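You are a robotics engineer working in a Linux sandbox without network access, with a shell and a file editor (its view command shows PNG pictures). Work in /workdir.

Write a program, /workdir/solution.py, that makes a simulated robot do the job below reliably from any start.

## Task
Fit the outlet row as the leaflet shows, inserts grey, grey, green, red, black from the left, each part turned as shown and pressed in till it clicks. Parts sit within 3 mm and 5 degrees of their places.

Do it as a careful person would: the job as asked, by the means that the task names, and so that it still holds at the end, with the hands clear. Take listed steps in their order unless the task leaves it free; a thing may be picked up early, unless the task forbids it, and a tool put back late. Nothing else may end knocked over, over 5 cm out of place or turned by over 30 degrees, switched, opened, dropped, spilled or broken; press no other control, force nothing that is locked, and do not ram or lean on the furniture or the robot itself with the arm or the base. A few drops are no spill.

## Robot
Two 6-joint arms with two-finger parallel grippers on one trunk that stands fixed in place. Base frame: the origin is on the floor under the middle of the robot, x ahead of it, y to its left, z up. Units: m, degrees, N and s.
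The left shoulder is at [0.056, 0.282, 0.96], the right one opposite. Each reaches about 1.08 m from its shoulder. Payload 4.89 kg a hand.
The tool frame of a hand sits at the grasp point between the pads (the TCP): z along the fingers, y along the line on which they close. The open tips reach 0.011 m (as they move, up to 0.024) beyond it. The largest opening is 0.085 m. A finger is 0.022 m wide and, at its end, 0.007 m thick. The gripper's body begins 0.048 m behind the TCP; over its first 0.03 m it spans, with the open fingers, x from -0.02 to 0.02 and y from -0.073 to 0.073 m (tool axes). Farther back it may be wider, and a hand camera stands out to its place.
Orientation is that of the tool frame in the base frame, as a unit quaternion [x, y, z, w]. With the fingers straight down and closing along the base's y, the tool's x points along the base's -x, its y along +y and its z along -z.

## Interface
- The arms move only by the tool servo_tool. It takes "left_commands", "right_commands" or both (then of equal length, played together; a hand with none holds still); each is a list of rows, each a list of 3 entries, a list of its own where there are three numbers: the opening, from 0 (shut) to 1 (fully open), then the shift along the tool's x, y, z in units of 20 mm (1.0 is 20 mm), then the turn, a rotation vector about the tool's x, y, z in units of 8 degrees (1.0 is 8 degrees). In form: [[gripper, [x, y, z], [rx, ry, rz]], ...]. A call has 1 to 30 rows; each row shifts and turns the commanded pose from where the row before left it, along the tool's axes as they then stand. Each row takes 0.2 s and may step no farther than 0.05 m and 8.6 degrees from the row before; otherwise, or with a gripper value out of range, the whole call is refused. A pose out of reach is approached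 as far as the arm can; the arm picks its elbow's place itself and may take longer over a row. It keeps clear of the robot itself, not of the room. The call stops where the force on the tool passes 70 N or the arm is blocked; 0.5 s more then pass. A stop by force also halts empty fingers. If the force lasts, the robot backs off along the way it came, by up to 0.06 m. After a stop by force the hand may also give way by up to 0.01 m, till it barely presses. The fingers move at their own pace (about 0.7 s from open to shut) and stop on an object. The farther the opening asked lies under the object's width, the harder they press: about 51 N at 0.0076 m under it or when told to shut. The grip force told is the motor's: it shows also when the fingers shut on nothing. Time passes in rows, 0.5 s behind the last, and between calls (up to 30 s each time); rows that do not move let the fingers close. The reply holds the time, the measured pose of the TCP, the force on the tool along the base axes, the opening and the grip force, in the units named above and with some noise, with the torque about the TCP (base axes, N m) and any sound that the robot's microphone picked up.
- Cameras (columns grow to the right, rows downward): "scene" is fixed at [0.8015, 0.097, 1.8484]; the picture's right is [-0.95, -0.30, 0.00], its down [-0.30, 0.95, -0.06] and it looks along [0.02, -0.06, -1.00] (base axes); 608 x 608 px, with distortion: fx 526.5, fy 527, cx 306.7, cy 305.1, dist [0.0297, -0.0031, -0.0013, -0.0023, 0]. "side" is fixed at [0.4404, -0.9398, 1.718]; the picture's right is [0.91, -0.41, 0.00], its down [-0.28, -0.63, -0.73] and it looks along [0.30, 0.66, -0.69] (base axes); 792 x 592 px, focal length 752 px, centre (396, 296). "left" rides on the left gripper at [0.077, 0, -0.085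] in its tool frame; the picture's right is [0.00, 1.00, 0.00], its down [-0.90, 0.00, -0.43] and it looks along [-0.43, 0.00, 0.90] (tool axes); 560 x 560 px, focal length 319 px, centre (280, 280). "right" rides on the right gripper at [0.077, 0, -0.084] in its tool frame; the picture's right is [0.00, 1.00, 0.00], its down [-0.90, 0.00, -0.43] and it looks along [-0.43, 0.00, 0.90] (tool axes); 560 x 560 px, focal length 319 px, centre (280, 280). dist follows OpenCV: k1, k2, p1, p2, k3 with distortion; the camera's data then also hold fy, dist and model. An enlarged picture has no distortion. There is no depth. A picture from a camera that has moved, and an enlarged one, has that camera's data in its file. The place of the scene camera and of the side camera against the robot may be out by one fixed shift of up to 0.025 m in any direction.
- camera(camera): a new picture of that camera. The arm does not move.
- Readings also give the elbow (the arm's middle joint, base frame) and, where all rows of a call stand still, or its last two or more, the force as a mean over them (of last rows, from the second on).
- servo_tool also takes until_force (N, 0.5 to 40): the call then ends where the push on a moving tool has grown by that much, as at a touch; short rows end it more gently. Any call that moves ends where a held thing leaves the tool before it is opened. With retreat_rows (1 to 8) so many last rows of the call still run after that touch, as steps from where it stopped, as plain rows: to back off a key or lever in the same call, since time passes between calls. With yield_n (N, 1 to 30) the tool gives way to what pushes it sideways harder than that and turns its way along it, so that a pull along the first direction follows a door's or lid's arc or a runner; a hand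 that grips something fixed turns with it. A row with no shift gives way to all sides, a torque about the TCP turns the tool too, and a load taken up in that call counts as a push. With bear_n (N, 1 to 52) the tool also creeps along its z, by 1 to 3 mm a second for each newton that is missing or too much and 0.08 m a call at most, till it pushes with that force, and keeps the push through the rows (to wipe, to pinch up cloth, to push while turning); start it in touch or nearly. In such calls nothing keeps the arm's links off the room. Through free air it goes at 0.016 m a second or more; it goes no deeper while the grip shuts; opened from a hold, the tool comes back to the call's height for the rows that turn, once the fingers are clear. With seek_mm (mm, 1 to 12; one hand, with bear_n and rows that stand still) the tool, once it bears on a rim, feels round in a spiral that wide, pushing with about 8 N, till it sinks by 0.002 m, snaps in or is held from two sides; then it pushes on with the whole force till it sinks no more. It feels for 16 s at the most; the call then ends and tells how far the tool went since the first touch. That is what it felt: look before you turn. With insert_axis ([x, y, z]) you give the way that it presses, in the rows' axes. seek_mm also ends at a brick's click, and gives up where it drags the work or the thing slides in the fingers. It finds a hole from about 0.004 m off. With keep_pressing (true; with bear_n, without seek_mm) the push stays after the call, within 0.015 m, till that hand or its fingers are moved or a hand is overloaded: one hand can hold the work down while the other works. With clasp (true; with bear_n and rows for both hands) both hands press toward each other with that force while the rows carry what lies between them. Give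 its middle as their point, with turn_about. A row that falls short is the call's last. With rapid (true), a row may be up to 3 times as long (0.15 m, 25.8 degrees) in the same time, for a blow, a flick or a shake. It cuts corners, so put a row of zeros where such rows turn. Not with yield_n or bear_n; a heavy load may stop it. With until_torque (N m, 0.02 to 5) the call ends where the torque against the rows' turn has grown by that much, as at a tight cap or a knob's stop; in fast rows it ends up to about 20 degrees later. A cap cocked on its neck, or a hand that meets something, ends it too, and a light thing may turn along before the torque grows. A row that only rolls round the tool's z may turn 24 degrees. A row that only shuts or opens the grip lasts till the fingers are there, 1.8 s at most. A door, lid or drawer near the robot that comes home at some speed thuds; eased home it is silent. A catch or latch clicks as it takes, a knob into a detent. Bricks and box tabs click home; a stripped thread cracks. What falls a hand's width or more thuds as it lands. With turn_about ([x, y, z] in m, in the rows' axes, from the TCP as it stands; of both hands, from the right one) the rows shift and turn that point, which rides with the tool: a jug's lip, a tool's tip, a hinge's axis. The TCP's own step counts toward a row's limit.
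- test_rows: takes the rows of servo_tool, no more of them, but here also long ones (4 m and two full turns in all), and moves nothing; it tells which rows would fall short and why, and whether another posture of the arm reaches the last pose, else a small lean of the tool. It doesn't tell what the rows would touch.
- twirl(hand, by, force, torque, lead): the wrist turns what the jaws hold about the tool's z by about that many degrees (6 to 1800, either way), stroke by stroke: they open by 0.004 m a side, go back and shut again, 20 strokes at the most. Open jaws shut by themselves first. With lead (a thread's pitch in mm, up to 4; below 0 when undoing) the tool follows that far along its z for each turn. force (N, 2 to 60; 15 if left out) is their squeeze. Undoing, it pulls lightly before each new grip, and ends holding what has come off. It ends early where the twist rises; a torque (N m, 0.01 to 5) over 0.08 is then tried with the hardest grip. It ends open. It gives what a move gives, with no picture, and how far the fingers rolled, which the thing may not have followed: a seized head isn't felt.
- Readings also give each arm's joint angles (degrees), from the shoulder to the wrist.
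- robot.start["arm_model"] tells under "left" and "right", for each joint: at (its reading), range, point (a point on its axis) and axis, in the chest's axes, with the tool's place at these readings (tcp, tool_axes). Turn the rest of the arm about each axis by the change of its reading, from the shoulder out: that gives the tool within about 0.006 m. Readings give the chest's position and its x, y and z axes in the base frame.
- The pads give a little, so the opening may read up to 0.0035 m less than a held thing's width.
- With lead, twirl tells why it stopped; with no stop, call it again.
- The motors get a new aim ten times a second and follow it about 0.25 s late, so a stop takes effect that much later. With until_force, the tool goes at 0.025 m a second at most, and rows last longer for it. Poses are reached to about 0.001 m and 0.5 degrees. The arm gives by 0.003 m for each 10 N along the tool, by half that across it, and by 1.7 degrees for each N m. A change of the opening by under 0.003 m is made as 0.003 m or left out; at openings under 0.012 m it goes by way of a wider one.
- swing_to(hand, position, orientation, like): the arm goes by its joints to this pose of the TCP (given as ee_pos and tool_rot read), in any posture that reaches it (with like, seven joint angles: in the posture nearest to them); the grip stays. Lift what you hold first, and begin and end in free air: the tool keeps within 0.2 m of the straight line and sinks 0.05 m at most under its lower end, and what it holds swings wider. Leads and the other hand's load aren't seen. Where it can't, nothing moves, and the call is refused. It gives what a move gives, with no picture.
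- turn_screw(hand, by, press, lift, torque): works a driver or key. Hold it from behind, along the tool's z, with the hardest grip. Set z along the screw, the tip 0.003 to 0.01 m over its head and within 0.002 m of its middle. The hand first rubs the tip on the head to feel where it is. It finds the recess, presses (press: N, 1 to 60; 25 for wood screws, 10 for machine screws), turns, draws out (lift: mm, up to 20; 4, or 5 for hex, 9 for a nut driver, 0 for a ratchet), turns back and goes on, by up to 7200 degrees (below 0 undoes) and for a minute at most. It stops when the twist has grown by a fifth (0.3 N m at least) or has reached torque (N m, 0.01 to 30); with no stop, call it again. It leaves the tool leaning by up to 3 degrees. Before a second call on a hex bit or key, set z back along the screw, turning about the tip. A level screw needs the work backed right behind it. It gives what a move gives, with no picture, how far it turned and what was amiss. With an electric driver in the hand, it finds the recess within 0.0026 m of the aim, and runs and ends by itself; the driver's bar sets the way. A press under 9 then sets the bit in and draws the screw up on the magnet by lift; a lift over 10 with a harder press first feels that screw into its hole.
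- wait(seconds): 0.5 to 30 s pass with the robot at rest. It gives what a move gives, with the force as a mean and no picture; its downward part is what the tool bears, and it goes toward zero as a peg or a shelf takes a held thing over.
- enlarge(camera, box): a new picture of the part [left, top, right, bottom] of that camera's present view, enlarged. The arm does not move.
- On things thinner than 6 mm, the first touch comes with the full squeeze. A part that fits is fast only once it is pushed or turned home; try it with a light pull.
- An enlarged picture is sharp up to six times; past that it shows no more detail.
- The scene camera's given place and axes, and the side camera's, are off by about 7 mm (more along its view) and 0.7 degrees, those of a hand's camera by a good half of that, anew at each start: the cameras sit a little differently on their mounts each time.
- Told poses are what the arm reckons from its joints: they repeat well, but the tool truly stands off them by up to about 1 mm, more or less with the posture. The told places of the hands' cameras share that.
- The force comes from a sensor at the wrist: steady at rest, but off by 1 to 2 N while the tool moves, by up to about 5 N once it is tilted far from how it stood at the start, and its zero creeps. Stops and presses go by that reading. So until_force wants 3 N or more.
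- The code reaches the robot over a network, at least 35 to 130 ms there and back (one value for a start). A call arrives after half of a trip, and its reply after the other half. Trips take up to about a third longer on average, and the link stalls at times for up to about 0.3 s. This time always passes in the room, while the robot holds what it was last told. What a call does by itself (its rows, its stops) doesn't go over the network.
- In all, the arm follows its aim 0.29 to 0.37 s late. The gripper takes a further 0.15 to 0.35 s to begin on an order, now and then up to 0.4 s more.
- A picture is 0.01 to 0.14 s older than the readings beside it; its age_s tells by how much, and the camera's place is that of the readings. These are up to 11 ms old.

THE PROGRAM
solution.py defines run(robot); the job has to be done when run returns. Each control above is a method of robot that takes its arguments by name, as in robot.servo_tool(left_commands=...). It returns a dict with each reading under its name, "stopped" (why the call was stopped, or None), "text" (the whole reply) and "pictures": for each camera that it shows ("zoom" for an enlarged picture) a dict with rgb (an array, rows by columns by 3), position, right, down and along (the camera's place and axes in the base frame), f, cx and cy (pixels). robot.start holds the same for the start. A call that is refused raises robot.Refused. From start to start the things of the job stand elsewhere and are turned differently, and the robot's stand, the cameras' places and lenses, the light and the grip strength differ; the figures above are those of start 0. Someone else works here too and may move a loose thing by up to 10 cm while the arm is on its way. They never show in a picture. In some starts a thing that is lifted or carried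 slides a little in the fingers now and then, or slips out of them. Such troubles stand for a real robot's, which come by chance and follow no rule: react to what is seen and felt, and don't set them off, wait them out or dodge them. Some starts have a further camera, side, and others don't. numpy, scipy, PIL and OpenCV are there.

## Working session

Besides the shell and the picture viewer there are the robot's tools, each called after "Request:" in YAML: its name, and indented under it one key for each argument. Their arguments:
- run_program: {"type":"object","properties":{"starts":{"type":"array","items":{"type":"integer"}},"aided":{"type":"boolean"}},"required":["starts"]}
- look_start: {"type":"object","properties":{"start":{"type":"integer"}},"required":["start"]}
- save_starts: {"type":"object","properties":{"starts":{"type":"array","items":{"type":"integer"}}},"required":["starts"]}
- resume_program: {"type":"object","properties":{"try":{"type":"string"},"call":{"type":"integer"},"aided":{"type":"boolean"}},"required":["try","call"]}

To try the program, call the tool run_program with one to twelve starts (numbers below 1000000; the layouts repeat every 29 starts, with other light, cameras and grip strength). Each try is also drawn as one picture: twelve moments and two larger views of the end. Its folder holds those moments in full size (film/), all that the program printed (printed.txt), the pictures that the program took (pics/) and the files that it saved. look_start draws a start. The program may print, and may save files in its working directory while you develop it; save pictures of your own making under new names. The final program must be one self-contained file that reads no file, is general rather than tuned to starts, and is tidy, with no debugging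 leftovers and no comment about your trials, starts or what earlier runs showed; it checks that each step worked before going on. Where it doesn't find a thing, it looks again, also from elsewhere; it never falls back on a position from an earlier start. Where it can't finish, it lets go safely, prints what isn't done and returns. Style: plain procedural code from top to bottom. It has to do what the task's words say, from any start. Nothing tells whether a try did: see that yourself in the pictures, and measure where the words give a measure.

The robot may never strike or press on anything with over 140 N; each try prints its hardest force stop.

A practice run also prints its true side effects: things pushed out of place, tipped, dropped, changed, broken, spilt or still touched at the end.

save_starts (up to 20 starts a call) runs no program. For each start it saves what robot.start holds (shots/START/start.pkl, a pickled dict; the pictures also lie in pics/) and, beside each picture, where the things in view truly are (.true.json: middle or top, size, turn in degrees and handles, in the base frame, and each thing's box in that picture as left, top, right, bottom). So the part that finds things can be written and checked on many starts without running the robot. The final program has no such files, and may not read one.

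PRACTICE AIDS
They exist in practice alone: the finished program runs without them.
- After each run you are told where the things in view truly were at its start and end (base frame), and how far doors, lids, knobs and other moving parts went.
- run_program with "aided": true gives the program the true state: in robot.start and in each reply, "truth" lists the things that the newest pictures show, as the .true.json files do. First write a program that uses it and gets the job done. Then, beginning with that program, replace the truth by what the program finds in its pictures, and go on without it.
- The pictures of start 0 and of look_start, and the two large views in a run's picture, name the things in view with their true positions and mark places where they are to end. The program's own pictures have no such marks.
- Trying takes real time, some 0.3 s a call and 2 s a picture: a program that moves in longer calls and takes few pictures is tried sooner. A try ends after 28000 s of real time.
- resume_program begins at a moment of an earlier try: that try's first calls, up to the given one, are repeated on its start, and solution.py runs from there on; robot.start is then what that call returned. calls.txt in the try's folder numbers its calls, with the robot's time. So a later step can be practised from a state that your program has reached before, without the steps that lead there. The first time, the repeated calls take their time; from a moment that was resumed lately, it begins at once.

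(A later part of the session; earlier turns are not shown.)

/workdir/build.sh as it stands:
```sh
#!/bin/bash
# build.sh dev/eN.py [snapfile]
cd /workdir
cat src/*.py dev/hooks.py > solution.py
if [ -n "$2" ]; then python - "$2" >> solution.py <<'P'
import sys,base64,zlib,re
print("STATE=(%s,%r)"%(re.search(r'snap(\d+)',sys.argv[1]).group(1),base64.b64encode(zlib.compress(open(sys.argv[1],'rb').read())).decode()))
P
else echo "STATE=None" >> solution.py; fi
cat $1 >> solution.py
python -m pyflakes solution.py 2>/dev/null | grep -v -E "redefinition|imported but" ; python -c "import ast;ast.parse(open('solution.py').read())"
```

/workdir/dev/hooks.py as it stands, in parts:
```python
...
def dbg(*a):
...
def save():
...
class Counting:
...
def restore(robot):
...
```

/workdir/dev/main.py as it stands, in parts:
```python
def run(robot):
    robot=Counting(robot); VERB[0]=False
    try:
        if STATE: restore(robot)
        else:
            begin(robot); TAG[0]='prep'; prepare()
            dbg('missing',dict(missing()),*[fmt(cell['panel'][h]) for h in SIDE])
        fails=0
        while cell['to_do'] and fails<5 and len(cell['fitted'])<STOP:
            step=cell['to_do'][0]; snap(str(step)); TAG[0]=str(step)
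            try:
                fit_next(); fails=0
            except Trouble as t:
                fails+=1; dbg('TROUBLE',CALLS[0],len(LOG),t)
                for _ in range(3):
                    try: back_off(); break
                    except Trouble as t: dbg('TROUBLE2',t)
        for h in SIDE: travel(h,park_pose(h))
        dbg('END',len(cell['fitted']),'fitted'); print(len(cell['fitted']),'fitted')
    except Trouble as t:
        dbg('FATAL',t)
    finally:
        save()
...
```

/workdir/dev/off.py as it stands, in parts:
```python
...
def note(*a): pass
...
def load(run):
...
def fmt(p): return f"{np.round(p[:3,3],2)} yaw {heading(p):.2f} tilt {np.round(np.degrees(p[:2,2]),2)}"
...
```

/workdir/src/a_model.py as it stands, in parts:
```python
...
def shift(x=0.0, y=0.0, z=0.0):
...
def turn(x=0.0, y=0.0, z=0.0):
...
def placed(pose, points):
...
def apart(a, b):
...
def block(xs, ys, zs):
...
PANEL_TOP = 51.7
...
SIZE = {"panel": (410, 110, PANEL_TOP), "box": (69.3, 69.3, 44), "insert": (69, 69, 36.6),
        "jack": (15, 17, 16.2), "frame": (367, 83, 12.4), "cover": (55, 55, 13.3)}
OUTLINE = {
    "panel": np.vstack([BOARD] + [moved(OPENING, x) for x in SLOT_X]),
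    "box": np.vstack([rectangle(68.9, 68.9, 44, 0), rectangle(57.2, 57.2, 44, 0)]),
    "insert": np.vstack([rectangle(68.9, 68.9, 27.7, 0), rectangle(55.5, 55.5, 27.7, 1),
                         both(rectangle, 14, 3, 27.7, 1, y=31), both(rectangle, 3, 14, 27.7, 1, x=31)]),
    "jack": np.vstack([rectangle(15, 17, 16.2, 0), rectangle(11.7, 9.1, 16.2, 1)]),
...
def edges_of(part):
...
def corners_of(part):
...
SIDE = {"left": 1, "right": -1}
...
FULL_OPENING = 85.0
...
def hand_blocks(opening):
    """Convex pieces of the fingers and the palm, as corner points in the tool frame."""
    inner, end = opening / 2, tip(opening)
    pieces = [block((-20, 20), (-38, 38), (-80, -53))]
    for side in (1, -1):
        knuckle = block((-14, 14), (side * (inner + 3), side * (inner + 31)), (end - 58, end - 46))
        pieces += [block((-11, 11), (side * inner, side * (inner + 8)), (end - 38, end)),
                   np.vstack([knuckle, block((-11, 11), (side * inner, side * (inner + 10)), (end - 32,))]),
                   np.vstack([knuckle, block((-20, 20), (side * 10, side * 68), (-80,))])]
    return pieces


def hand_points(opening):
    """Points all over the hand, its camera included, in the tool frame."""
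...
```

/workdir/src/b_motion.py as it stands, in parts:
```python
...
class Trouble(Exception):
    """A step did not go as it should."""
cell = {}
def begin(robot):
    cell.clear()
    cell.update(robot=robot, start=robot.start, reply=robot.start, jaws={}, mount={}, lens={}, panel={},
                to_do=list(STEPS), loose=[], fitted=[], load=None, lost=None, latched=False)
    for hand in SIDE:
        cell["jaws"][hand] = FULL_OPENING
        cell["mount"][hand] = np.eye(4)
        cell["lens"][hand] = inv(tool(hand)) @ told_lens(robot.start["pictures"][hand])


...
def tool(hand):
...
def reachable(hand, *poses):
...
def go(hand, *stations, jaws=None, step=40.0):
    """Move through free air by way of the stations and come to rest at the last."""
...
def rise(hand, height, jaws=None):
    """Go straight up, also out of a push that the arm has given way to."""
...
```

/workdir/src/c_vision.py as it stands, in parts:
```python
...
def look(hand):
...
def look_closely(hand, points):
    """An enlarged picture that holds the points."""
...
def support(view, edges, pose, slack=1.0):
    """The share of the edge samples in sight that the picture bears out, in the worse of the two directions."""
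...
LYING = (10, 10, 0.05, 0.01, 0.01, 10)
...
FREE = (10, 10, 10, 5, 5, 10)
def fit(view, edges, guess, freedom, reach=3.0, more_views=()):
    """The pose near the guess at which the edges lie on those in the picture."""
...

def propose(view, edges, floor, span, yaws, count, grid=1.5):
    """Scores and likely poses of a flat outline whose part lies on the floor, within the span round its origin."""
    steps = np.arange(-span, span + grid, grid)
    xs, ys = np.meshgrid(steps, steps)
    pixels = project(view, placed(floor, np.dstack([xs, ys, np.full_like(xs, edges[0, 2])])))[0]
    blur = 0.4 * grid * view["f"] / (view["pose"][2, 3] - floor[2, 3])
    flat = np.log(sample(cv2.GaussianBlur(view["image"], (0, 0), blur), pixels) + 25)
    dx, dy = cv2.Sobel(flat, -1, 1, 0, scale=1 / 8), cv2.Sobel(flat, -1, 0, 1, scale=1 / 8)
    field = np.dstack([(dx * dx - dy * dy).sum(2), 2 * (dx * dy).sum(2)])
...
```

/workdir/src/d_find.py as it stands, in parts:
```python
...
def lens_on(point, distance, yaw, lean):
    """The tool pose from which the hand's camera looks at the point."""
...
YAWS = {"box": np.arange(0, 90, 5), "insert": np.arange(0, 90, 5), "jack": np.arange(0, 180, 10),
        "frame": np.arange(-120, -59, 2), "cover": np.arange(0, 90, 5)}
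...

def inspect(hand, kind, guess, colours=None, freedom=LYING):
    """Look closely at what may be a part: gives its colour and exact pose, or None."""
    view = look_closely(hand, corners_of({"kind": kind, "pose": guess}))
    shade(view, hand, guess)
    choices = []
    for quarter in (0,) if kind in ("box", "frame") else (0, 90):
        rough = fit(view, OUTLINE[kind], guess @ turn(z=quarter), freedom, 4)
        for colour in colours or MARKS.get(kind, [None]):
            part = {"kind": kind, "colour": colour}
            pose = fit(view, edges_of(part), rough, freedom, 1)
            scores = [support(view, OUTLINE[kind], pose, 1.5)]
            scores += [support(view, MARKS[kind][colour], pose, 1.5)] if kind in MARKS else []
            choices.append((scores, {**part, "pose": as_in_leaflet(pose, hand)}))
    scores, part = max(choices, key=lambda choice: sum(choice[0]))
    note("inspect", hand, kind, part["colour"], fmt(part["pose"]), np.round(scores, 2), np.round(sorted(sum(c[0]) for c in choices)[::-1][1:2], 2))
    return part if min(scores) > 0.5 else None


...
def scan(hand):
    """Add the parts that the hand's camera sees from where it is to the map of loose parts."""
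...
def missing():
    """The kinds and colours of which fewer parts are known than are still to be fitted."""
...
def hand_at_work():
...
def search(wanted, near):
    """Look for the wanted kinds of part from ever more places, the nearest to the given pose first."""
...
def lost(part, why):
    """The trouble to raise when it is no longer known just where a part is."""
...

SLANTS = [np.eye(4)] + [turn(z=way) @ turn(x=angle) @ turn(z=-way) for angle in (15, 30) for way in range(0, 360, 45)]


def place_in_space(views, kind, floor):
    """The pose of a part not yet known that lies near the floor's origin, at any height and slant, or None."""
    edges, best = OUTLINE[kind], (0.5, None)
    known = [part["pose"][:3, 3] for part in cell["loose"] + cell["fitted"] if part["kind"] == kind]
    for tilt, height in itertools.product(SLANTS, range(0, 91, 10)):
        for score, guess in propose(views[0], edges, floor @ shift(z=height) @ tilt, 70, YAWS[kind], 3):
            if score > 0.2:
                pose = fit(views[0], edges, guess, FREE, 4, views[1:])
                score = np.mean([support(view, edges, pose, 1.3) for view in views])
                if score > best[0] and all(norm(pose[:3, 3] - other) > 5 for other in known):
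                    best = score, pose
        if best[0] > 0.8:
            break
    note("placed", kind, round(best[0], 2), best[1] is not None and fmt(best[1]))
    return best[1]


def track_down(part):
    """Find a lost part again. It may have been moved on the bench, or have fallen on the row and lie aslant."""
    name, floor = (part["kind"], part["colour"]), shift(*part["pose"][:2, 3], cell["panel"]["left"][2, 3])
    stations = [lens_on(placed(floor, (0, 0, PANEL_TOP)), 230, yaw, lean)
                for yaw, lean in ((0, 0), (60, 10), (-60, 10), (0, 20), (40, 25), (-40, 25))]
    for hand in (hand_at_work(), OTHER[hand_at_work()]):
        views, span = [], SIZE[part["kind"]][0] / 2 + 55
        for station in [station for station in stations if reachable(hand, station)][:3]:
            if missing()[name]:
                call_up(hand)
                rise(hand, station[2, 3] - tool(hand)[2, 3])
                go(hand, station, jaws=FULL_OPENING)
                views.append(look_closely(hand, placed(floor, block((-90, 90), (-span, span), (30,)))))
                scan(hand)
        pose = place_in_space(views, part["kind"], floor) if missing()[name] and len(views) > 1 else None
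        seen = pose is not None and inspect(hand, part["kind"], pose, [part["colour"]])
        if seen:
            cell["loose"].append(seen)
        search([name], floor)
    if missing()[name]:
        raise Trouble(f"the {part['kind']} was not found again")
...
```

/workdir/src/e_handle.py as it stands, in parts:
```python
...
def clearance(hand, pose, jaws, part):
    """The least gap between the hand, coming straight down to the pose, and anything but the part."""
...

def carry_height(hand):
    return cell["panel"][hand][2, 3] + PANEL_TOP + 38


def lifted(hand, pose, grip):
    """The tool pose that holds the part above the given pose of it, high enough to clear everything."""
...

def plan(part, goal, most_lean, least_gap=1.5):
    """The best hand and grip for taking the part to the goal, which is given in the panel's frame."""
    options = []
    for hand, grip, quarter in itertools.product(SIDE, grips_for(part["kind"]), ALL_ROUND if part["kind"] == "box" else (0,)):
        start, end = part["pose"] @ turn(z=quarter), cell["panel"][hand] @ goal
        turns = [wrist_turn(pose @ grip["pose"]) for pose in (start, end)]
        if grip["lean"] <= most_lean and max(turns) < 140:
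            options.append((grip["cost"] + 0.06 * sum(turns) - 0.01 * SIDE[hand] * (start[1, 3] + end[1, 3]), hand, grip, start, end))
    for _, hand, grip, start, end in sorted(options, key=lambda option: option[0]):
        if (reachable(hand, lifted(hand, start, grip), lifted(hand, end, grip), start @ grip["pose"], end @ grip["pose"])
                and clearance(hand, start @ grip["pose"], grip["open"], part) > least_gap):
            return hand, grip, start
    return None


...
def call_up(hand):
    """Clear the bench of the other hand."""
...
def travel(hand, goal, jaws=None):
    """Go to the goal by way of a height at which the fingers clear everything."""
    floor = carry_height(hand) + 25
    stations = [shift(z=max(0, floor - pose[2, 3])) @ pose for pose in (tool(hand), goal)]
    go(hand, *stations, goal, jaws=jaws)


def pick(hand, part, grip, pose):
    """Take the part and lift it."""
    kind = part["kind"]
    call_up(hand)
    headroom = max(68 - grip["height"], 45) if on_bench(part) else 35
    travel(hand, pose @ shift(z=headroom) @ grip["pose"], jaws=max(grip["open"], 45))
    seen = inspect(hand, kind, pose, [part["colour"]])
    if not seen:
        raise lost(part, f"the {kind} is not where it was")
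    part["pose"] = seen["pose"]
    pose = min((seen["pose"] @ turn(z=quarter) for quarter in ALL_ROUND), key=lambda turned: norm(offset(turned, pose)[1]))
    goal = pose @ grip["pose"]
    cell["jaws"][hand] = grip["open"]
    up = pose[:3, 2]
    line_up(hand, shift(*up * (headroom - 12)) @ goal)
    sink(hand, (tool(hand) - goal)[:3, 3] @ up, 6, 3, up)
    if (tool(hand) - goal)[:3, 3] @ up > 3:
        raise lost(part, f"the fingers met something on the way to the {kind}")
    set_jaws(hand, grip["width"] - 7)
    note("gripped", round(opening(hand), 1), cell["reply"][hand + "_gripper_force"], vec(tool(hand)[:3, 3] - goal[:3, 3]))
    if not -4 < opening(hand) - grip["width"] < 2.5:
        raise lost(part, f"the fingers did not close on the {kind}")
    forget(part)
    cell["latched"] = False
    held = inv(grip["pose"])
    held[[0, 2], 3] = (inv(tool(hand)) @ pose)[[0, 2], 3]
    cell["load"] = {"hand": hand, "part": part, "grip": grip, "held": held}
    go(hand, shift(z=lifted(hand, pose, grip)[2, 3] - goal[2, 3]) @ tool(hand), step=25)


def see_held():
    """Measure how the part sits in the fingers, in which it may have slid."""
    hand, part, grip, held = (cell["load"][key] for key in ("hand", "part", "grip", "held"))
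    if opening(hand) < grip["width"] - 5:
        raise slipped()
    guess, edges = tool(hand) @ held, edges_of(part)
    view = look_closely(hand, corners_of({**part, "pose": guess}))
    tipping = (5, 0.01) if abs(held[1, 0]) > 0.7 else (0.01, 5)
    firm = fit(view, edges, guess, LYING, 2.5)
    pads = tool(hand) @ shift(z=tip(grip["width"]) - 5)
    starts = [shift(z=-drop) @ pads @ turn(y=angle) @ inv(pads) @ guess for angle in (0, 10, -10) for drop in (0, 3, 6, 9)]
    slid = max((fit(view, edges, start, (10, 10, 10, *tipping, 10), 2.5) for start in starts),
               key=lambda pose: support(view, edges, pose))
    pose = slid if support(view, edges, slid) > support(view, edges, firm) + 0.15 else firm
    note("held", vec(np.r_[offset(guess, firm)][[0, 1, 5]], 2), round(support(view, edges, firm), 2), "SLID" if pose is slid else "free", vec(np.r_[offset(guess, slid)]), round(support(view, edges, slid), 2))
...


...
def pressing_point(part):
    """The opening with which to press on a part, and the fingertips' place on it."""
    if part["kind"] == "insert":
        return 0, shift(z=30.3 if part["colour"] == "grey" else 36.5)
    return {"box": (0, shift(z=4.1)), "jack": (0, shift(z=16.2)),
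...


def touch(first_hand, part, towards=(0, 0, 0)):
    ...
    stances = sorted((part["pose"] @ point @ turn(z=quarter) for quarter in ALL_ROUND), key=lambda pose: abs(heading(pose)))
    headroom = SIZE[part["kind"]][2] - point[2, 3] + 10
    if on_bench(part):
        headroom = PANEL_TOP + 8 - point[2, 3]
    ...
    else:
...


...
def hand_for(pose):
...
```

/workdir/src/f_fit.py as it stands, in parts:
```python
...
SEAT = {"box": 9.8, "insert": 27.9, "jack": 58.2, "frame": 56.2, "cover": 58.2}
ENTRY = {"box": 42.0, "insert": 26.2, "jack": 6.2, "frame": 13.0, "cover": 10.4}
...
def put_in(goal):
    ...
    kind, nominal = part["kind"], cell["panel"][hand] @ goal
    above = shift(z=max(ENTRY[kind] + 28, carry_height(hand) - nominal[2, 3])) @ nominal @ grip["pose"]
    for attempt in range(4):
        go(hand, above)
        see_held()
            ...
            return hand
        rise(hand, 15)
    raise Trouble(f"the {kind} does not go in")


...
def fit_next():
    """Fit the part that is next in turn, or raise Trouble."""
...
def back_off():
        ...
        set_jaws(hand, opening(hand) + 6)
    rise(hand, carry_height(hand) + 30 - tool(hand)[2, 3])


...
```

View /tmp/m.png

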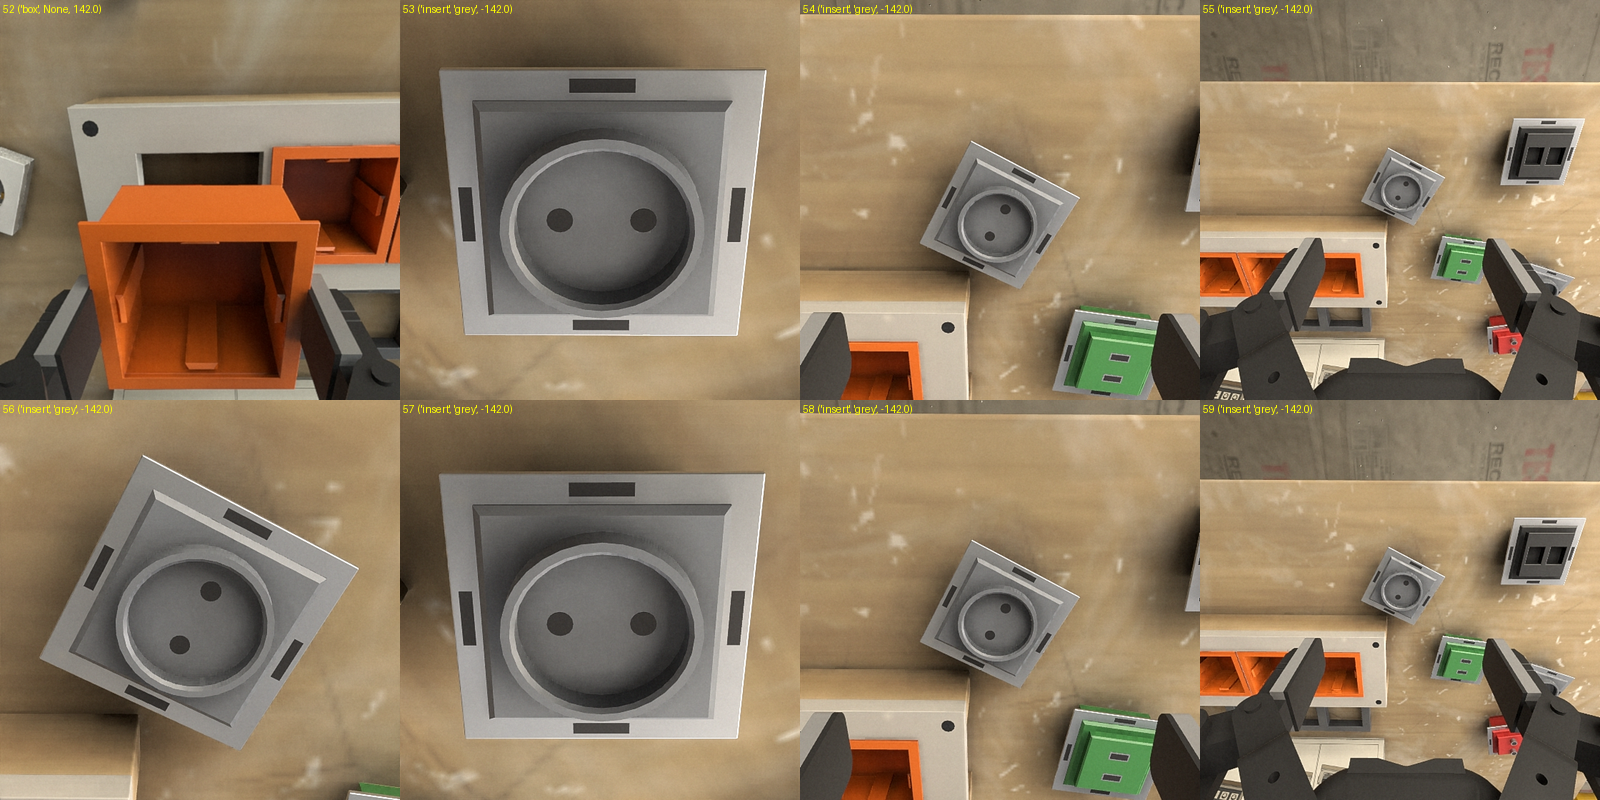

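```bash
cd /workdir && cat > /tmp/a.py <<'E'
exec(open('dev/off.py').read())
L=load('runs/030_start105')
S=pickle.load(open('runs/030_start105/snap187.pkl','rb')); cell.update(S)
goal=shift(-142,0,SEAT['insert'])
part=min([p for p in cell['loose'] if p['colour']=='grey' and p['kind']=='insert'],key=lambda p:apart(p['pose'],cell['panel']['left']@goal))
hand,grip,start=plan(part,goal,20)
pose=start@grip['pose']
print(hand,grip['open'],clearance(hand,pose,grip['open'],part),fmt(pose))
P=placed(inv(cell['panel'][hand])@pose,hand_points(grip['open']))
d=norm(np.maximum(np.c_[np.abs(P[:,:2])-(205,55),P[:,2]-51.7],0),axis=1)
i=d.argmin(); print(P[i],hand_points(grip['open'])[i],d[i])
print(placed(inv(pose)@cell['panel'][hand],[(-205,-55,51.7),(-205,-55,0)]))
E
python /tmp/a.py
cat > dev/e16.py <<'E'
def run(robot):
    robot=Counting(robot); restore(robot)
    try: fit_next()
    except Trouble as t: dbg('TROUBLE',t)
    for c in ('side','scene'):
        try: 
            robot.camera(camera=c)
        except Exception as e: pass
    look('left'); save()
E
./build.sh dev/e16.py runs/030_start105/snap187.pkl
```

```text
left 77.0 2.477412602413785 [718.21 224.72 775.07] yaw -117.87 tilt [-0.01  0.  ]
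[-205.9081046   -56.96802865   52.89990936] [ -5.5        -48.5        -17.63636364] 2.477412602413882
[[ -5.61234062 -50.66464665 -16.43667298]
 [ -5.61235614 -50.66986936  35.26332676]]
```

Request:
resume_program:
  try: "030_start105"
  call: 187

```text
start 105: the program ran to its end; ended at 319 s after 8 calls; force stops 0; side effects: none; picture: runs/031_start105/film.png
truly, at the start (base frame, m): flush box middle [0.923, 0.29, 0.762], turned -60.0 degrees; flush box middle [0.689, 0.092, 0.762], turned -99.0 degrees; flush box middle [0.707, -0.004, 0.762], turned -87.0 degrees; flush box middle [0.711, -0.106, 0.762], turned -87.0 degrees; flush box middle [0.927, -0.253, 0.762], turned -78.0 degrees; power insert middle [0.717, 0.224, 0.758], turned -28.0 degrees; power insert middle [0.866, 0.413, 0.758], turned -110.0 degrees; charger insert middle [0.819, 0.303, 0.758], turned -99.0 degrees; aerial insert middle [0.975, 0.398, 0.761], turned 12.0 degrees; data insert middle [0.677, 0.366, 0.758], turned -90.0 degrees; network jack middle [0.701, -0.178, 0.748], turned -96.0 degrees; network jack middle [0.649, -0.184, 0.748], turned -94.0 degrees; five-way frame middle [0.938, -0.009, 0.746], turned -91.0 degrees; power cover middle [0.739, -0.431, 0.747], turned -122.0 degrees; power cover middle [0.819, -0.289, 0.747], turned -23.0 degrees; charger cover middle [0.731, -0.288, 0.747], turned -110.0 degrees
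truly, at the end (base frame, m): flush box middle [0.82, 0.142, 0.772], turned -90.0 degrees; flush box middle [0.82, 0.071, 0.772], turned -90.0 degrees; flush box middle [0.82, 0.0, 0.772], turned -90.0 degrees; flush box middle [0.82, -0.071, 0.772], turned -90.0 degrees; flush box middle [0.82, -0.142, 0.772], turned -90.0 degrees; power insert middle [0.717, 0.224, 0.758], turned -28.0 degrees; power insert middle [0.866, 0.413, 0.758], turned -110.0 degrees; charger insert middle [0.819, 0.303, 0.758], turned -99.0 degrees; aerial insert middle [0.975, 0.398, 0.761], turned 12.0 degrees; data insert middle [0.677, 0.366, 0.758], turned -90.0 degrees; network jack middle [0.701, -0.178, 0.748], turned -96.0 degrees; network jack middle [0.649, -0.184, 0.748], turned -94.0 degrees; five-way frame middle [0.938, -0.009, 0.746], turned -91.0 degrees; power cover middle [0.739, -0.431, 0.747], turned -122.0 degrees; power cover middle [0.819, -0.289, 0.747], turned -23.0 degrees; charger cover middle [0.731, -0.288, 0.747], turned -110.0 degrees
```

```bash
cd /workdir && cut -c1-200 runs/031_start105/dbg.txt; ls runs/031_start105/pics; python - <<'E'
from PIL import Image
import glob,pickle
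L=pickle.load(open('/workdir/runs/031_start105/log.pkl','rb'))
im=Image.new('RGB',(1600,800))
im.paste(Image.fromarray(L[-1]['pic']['rgb']).resize((800,800),Image.LANCZOS),(0,0))
f=glob.glob('/workdir/runs/031_start105/pics/*side.png')
if f:
    a=Image.open(f[-1]); im.paste(a,(800,0))
im.save('/tmp/m.png')
E
```

```text
  direct left 0 [718.2 224.7 775.1] yaw 62.1
   188 311s r [518.9 -430.1 999.1] e [-1.1 -0.1 -0.9] [-0.1 -0.1 -0.2] F [0.3 -0.1 -0.2] w 0.0 46
   189 315s l [718.1 224.2 825.1] e [-0.1 -0.5 0.0] [0.1 -0.1 -0.0] F [-1.0 0.3 0.5] w 77.7 0
  inspect left insert grey [718.1 224.8 739.9] yaw -27.9 [0.88 1.  ] [0.88]
   191 316s l [717.7 225.2 813.5] e [-0.4 0.3 0.4] [0.1 -0.1 -0.0] F [-0.3 0.2 0.3] w 77.7 0
   192 319s l [717.3 225.9 787.6] F [-3.4 1.9 -0.8] w 77.7 0 ('until_force', 6) TOUCH
TROUBLE the fingers met something on the way to the insert
224_zoom.json
224_zoom.png
227_side.json
227_side.png
228_scene.json
228_scene.png
229_left.json
229_left.png
```

View /tmp/m.png

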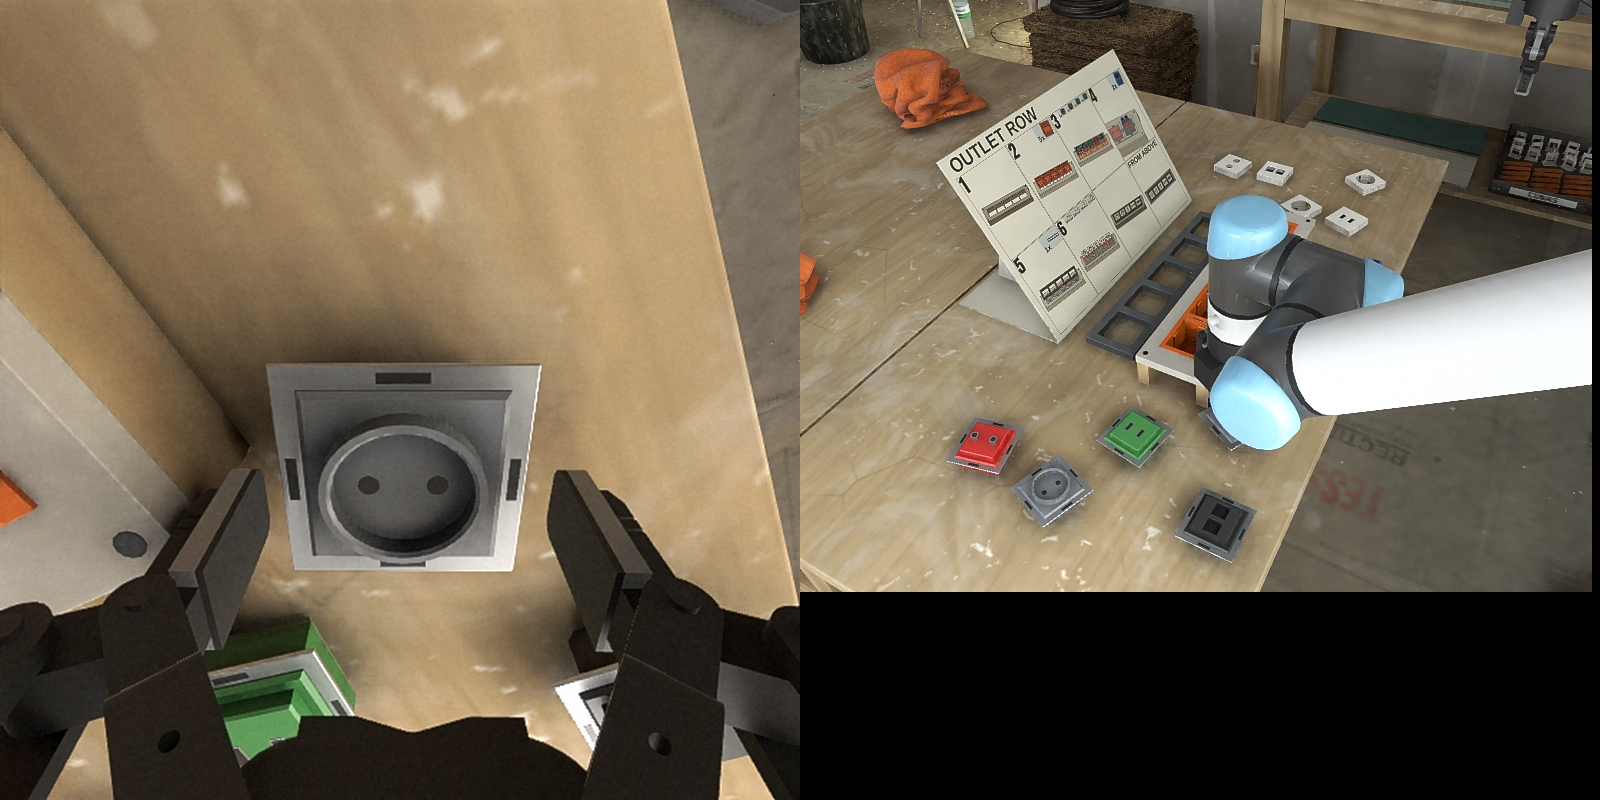

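```bash
cd /workdir && python - <<'E'
import pickle,numpy as np
from PIL import Image,ImageDraw
items=[('100',71),('100',72),('100',75),('100',76),('102',96),('102',97),('102',100),('101',102),('103',45),('103',46),('103',48),('103',49)]
W=400;im=Image.new('RGB',(W*4,W*3));C={}
for k,(s,i) in enumerate(items):
    if s not in C: C[s]=pickle.load(open(f'runs/030_start{s}/log.pkl','rb'))
    a=Image.fromarray(C[s][i]['pic']['rgb']).resize((W,W),Image.LANCZOS); ImageDraw.Draw(a).text((3,3),f"{s} {i}",fill=(255,255,0)); im.paste(a,((k%4)*W,(k//4)*W))
im.save('/tmp/m.png')
E
du -sh runs
```

```text
3.4G	runs
```

View /tmp/m.png

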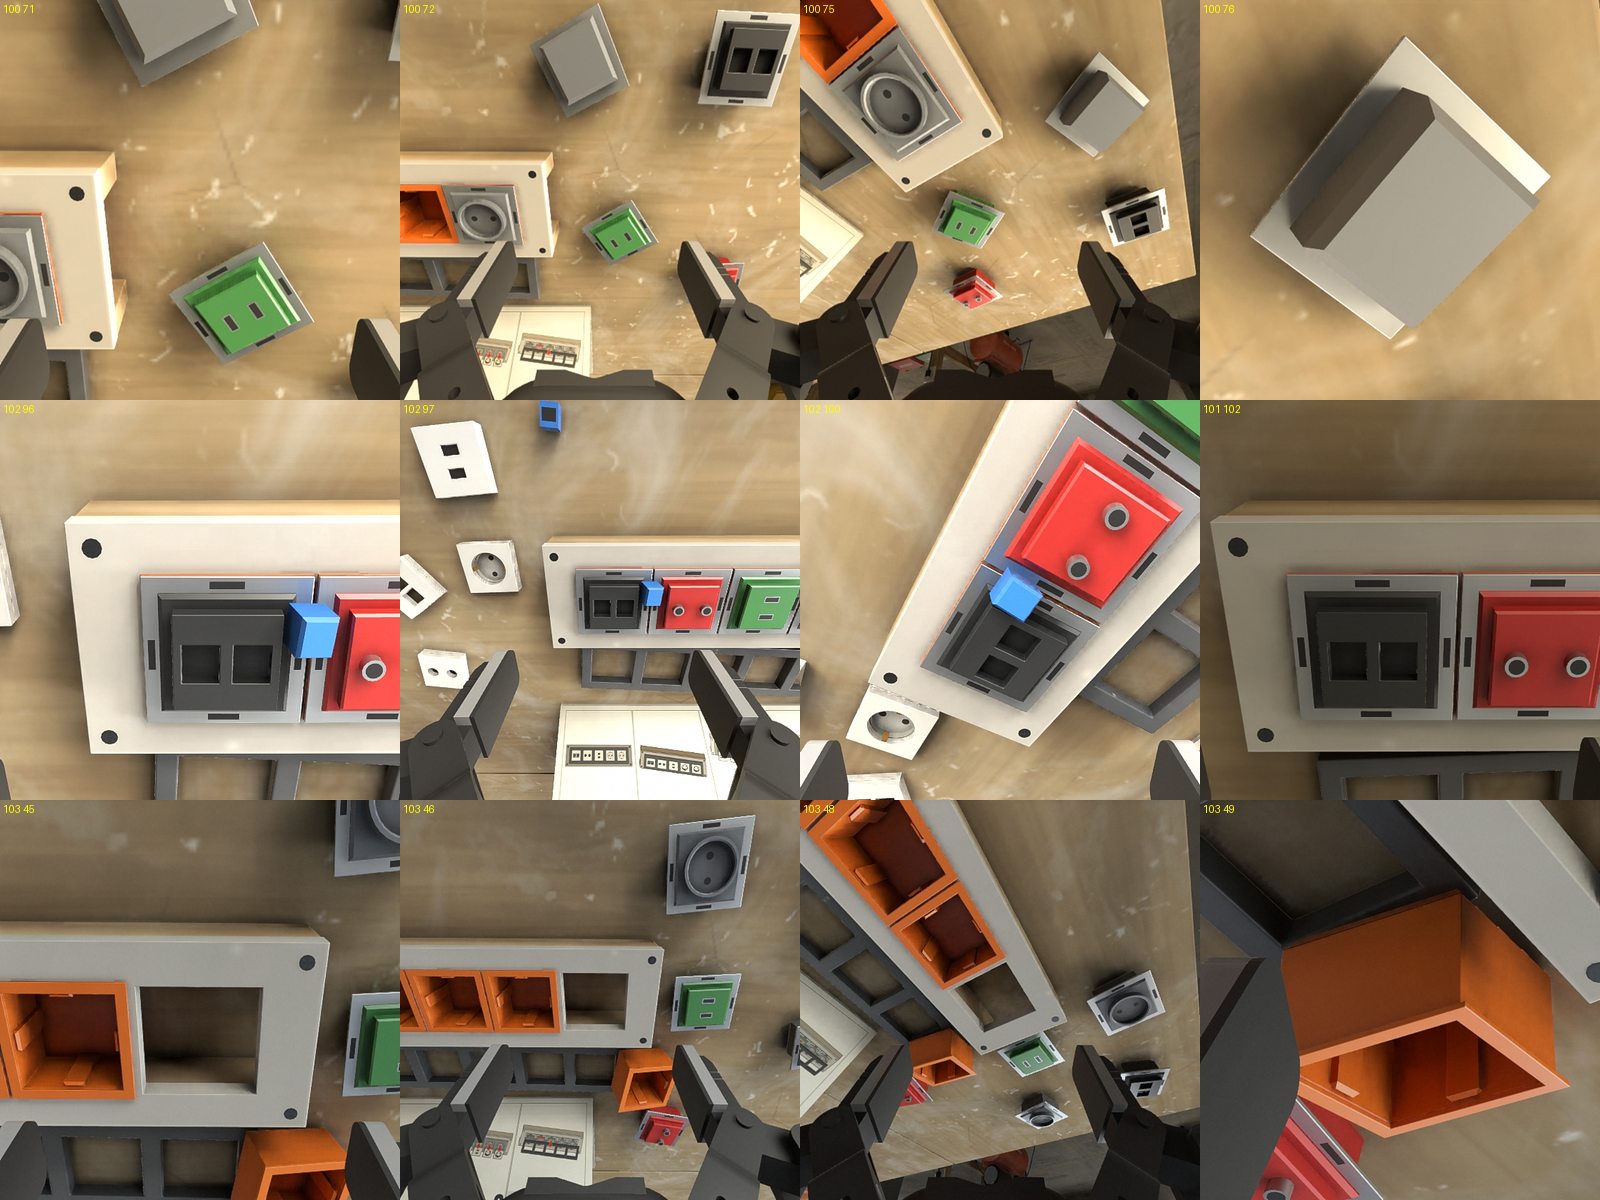

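```bash
cd /workdir && cat > dev/stat.py <<'E'
import sys,re,glob
for d in sorted(glob.glob(f'runs/{sys.argv[1]}_start*'),key=lambda d:int(d.split('start')[1])):
    out=[];step=''
    for l in open(d+'/dbg.txt'):
        if l.startswith('SNAP'): step=' '.join(re.findall(r"'(\w+)'",l))+' '+l.split()[-1].rstrip(')')
        m=re.search(r'SLID \[(.*?)\] (\S+)',l)
        if m:
            v=list(map(float,m.group(1).split()))
            if max(map(abs,v[:3]))>2 or max(map(abs,v[3:]))>2.5: out.append(f'   slid {step} {v} {m.group(2)}')
        if l.startswith(('TROUBLE','FATAL','DROP','  placed','  TRUE','  relay','  turned')): out.append(f'   {l.strip()[:110]} <{step}>')
        if 'pop' in l: out.append('   POP '+l[:80])
        if l.startswith('END'): out.insert(0,l.strip())
    print(d.split('start')[1],f"({int(d.split('start')[1])%29})",*[o+'\n' for o in out[:int(sys.argv[2]) if len(sys.argv)>2 else 14]],end='')
E
python dev/stat.py 030 40 | grep -E "slid |END"
```

```text
100 (13) END 6 fitted
    slid box 71.0 [-0.1, 0.4, -6.6, -0.3, 0.0, 0.2] 0.97
101 (14) END 10 fitted
102 (15) END 10 fitted
103 (16) END 3 fitted
104 (17) END 18 fitted
105 (18) END 5 fitted
```

```bash
cd /workdir && cat > dev/ed.py <<'E'
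def sub(f,a,b):
    f={'a':'src/a_model.py','b':'src/b_motion.py','c':'src/c_vision.py','d':'src/d_find.py','e':'src/e_handle.py','f':'src/f_fit.py'}.get(f,f)
    s=open(f).read(); assert s.count(a)==1,(f,a,s.count(a))
    open(f,'w').write(s.replace(a,b))
def cut(f,a,b,new):
    """replace from the start of a up to the start of b (or the end)"""
    f={'a':'src/a_model.py','b':'src/b_motion.py','c':'src/c_vision.py','d':'src/d_find.py','e':'src/e_handle.py','f':'src/f_fit.py'}.get(f,f)
    s=open(f).read(); assert s.count(a)==1,(f,a,s.count(a)); i=s.index(a); j=s.index(b,i+1) if b else len(s)
    open(f,'w').write(s[:i]+new+s[j:])
E
python - <<'E'
exec(open('dev/ed.py').read())
sub('a','''block((-11, 11), (side * inner, side * (inner + 10)), (end - 32,))''','''block((-11, 11), (side * inner, side * (inner + 8)), (end - 11,))''')
sub('b','lost=None, latched=False)','lost=None, bumps=[], latched=False)')
sub('d','''        rough = fit(view, OUTLINE[kind], guess @ turn(z=quarter), freedom, 4)
''','''        starts = [guess @ shift(x, y) @ turn(z=quarter) for x, y in itertools.product((0, 5, -5), repeat=2)]
        rough = best_fit(view, OUTLINE[kind], starts, LYING, 4)
''')
sub('d','def inspect(hand, kind, guess, colours=None, freedom=LYING):','def inspect(hand, kind, guess, colours=None):')
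sub('d','pose = fit(view, edges_of(part), rough, freedom, 1)','pose = fit(view, edges_of(part), rough, LYING, 1)')
sub('c','''def propose(''','''def best_fit(view, edges, guesses, freedom, reach):
    return max((fit(view, edges, guess, freedom, reach) for guess in guesses), key=lambda pose: support(view, edges, pose))


def propose(''')
sub('e','''    slid = max((fit(view, edges, start, (10, 10, 10, *tipping, 10), 2.5) for start in starts),
               key=lambda pose: support(view, edges, pose))''','''    slid = best_fit(view, edges, starts, (10, 10, 10, *tipping, 10), 2.5)''')
sub('e','''        if grip["lean"] <= most_lean and max(turns) < 140:
            options.append((grip["cost"] + 0.06 * sum(turns) - 0.01 * SIDE[hand] * (start[1, 3] + end[1, 3]), hand, grip, start, end))''',
'''        bumps = bumps_at(start @ grip["pose"])
        if grip["lean"] <= most_lean and max(turns) < 140 and bumps < 2:
            far_side = -SIDE[hand] * (start[1, 3] + end[1, 3])
            options.append((grip["cost"] + 0.06 * sum(turns) + 0.01 * far_side + 100 * bumps, hand, grip, start, end))''')
sub('e','''def plan(''','''def bumps_at(pose):
    """How often fingers that stood like this have met something."""
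    return sum(apart(pose, bump) < 15 and abs(pose[:3, 1] @ bump[:3, 1]) > 0.9 for bump in cell["bumps"])


def plan(''')
sub('e','''        raise lost(part, f"the fingers met something on the way''','''        cell["bumps"].append(goal)
        raise lost(part, f"the fingers met something on the way''')
sub('e','''    if part["kind"] == "insert":
        return 0, shift(z=30.3 if part["colour"] == "grey" else 36.5)''','''    if part["kind"] == "insert":
        return {"grey": (0, shift(z=30.3)), "red": (18, shift(z=41.8))}.get(part["colour"], (0, shift(z=36.5)))''')
sub('e','''    headroom = SIZE[part["kind"]][2] - point[2, 3] + 10
''','''    headroom = max(SIZE[part["kind"]][2] - point[2, 3], 0) + 10
''')
sub('e','''def carry_height(hand):
    return cell["panel"][hand][2, 3] + PANEL_TOP + 38
''','''def carry_height(hand):
    """The lowest height at which a part safely clears everything."""
    tops = [corners_of(part)[:, 2].max() for part in cell["loose"] + cell["fitted"]]
    return max(tops + [cell["panel"][hand][2, 3] + PANEL_TOP]) + 20
''')
sub('e','floor = carry_height(hand) + 25','floor = carry_height(hand) + 35')
sub('f','''    above = shift(z=max(ENTRY[kind] + 28, carry_height(hand) - nominal[2, 3])) @ nominal @ grip["pose"]
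    for attempt in range(4):
        go(hand, above)''','''    above = shift(z=ENTRY[kind] + (12 if kind == "jack" else 20)) @ nominal @ grip["pose"]
    go(hand, lifted(hand, nominal, grip), above)
    for attempt in range(4):''')
sub('f','''        rise(hand, 15)
    raise''','''        go(hand, shift(z=above[2, 3] - tool(hand)[2, 3]) @ tool(hand), above)
    raise''')
sub('f','''    rise(hand, carry_height(hand) + 30 - tool(hand)[2, 3])''','''    rise(hand, carry_height(hand) + 50 - tool(hand)[2, 3])''')
sub('f','''    cell["latched"] = False
''','''    cell.update(latched=False, bumps=[])
''')
cut('d','SLANTS = ',None,'''SLANTS = [np.eye(4)] + [turn(z=way) @ turn(x=angle) @ turn(z=-way) for angle in (15, 30) for way in range(0, 360, 45)]


def look_round(hand, floor, span):
    """Pictures of what lies round the floor's origin, from three sides if the arm can."""
    views = []
    for yaw, lean in ((0, 0), (60, 10), (-60, 10), (0, 20), (40, 25), (-40, 25)):
        station = lens_on(placed(floor, (0, 0, PANEL_TOP)), 230, yaw, lean)
        if len(views) < 3 and reachable(hand, station):
            call_up(hand)
            rise(hand, station[2, 3] - tool(hand)[2, 3])
            go(hand, station, jaws=FULL_OPENING)
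            views.append(look_closely(hand, placed(floor, block((-100, 100), (-span, span), (30,)))))
    return views


def place_in_space(views, kind, floor):
    """The pose of a part not yet known that lies near the floor's origin, at any height and slant, or None."""
    edges, best = OUTLINE[kind], (0.55, None)
    known = [part["pose"][:3, 3] for part in cell["loose"] + cell["fitted"] if part["kind"] == kind]
    for tilt, height in itertools.product(SLANTS, range(-20, 101, 10)):
        for score, guess in propose(views[0], edges, floor @ shift(z=height) @ tilt, 100, YAWS[kind], 4):
            if score > 0.2 and -8 < guess[2, 3] - floor[2, 3] < 90:
                pose = fit(views[0], edges, guess, FREE, 4, views[1:])
                score = np.mean([support(view, edges, pose, 1.3) for view in views])
                if score > best[0] and all(norm(pose[:3, 3] - other) > 11 for other in known):
                    best = score, pose
        if best[0] > 0.8:
            break
    note("placed", kind, round(best[0], 2), best[1] is not None and fmt(best[1]))
    return best[1]


def track_down(part):
    """Find a lost part again. It may have been moved on the bench, or have fallen and lie aslant on something."""
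    kind, name = part["kind"], (part["kind"], part["colour"])
    middle = shift(*part["pose"][:2, 3], cell["panel"]["left"][2, 3])
    for floor in [middle] + [shift(*turn(z=way)[:3, 0] * 110) @ middle for way in range(0, 360, 60)]:
        if missing()[name] and abs(placed(inv(cell["panel"]["left"]), floor[:3, 3])[1]) < 200:
            hand = hand_at_work() if abs(floor[1, 3]) < 150 else hand_for(floor)
            views = look_round(hand, floor, SIZE[kind][0] / 2 + 65)
            scan(hand)
            pose = place_in_space(views, kind, floor) if missing()[name] and len(views) > 1 else None
            seen = pose is not None and inspect(hand, kind, pose, [part["colour"]])
            if seen:
                cell["loose"].append(seen)
    search([name], middle)
    if missing()[name]:
        raise Trouble(f"the {kind} was not found again")
    cell["lost"] = None
''')
E
sed -i 's/fails<5/fails<8/' dev/main.py
python - <<'E'
s=open('/workdir/dev/main.py').read()
s=s.replace("fails+=1; dbg","fails+=4 if 'not found again' in str(t) else 1; dbg")
open('/workdir/dev/main.py','w').write(s)
E
cat > /tmp/a.py <<'E'
exec(open('dev/off.py').read())
import re
# feasibility of the grips in all layouts with the true places
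names={'flush box':('box',None),'network jack':('jack',None),'five-way frame':('frame',None),'power insert':('insert','grey'),'charger insert':('insert','green'),'aerial insert':('insert','red'),'data insert':('insert','black'),'power cover':('cover','grey'),'charger cover':('cover','green'),'aerial cover':('cover','red'),'data cover':('cover','black')}
print(open('dev/e15.py').read()[:200])
E
python /tmp/a.py; ./build.sh dev/main.py; df -h /workdir | tail -1
```

```text
def press(hand, part, goal, end):
    kind = part["kind"]
    x,height={'box':(0,8),'frame':(35.5,12.4),'insert':(0,36.6),'cover':(0,13.3)}[kind]
    jaws=41 if kind=='cover' else 0
    for lean, hand
/dev/vda        252G  5.1G   77G   7% /
```

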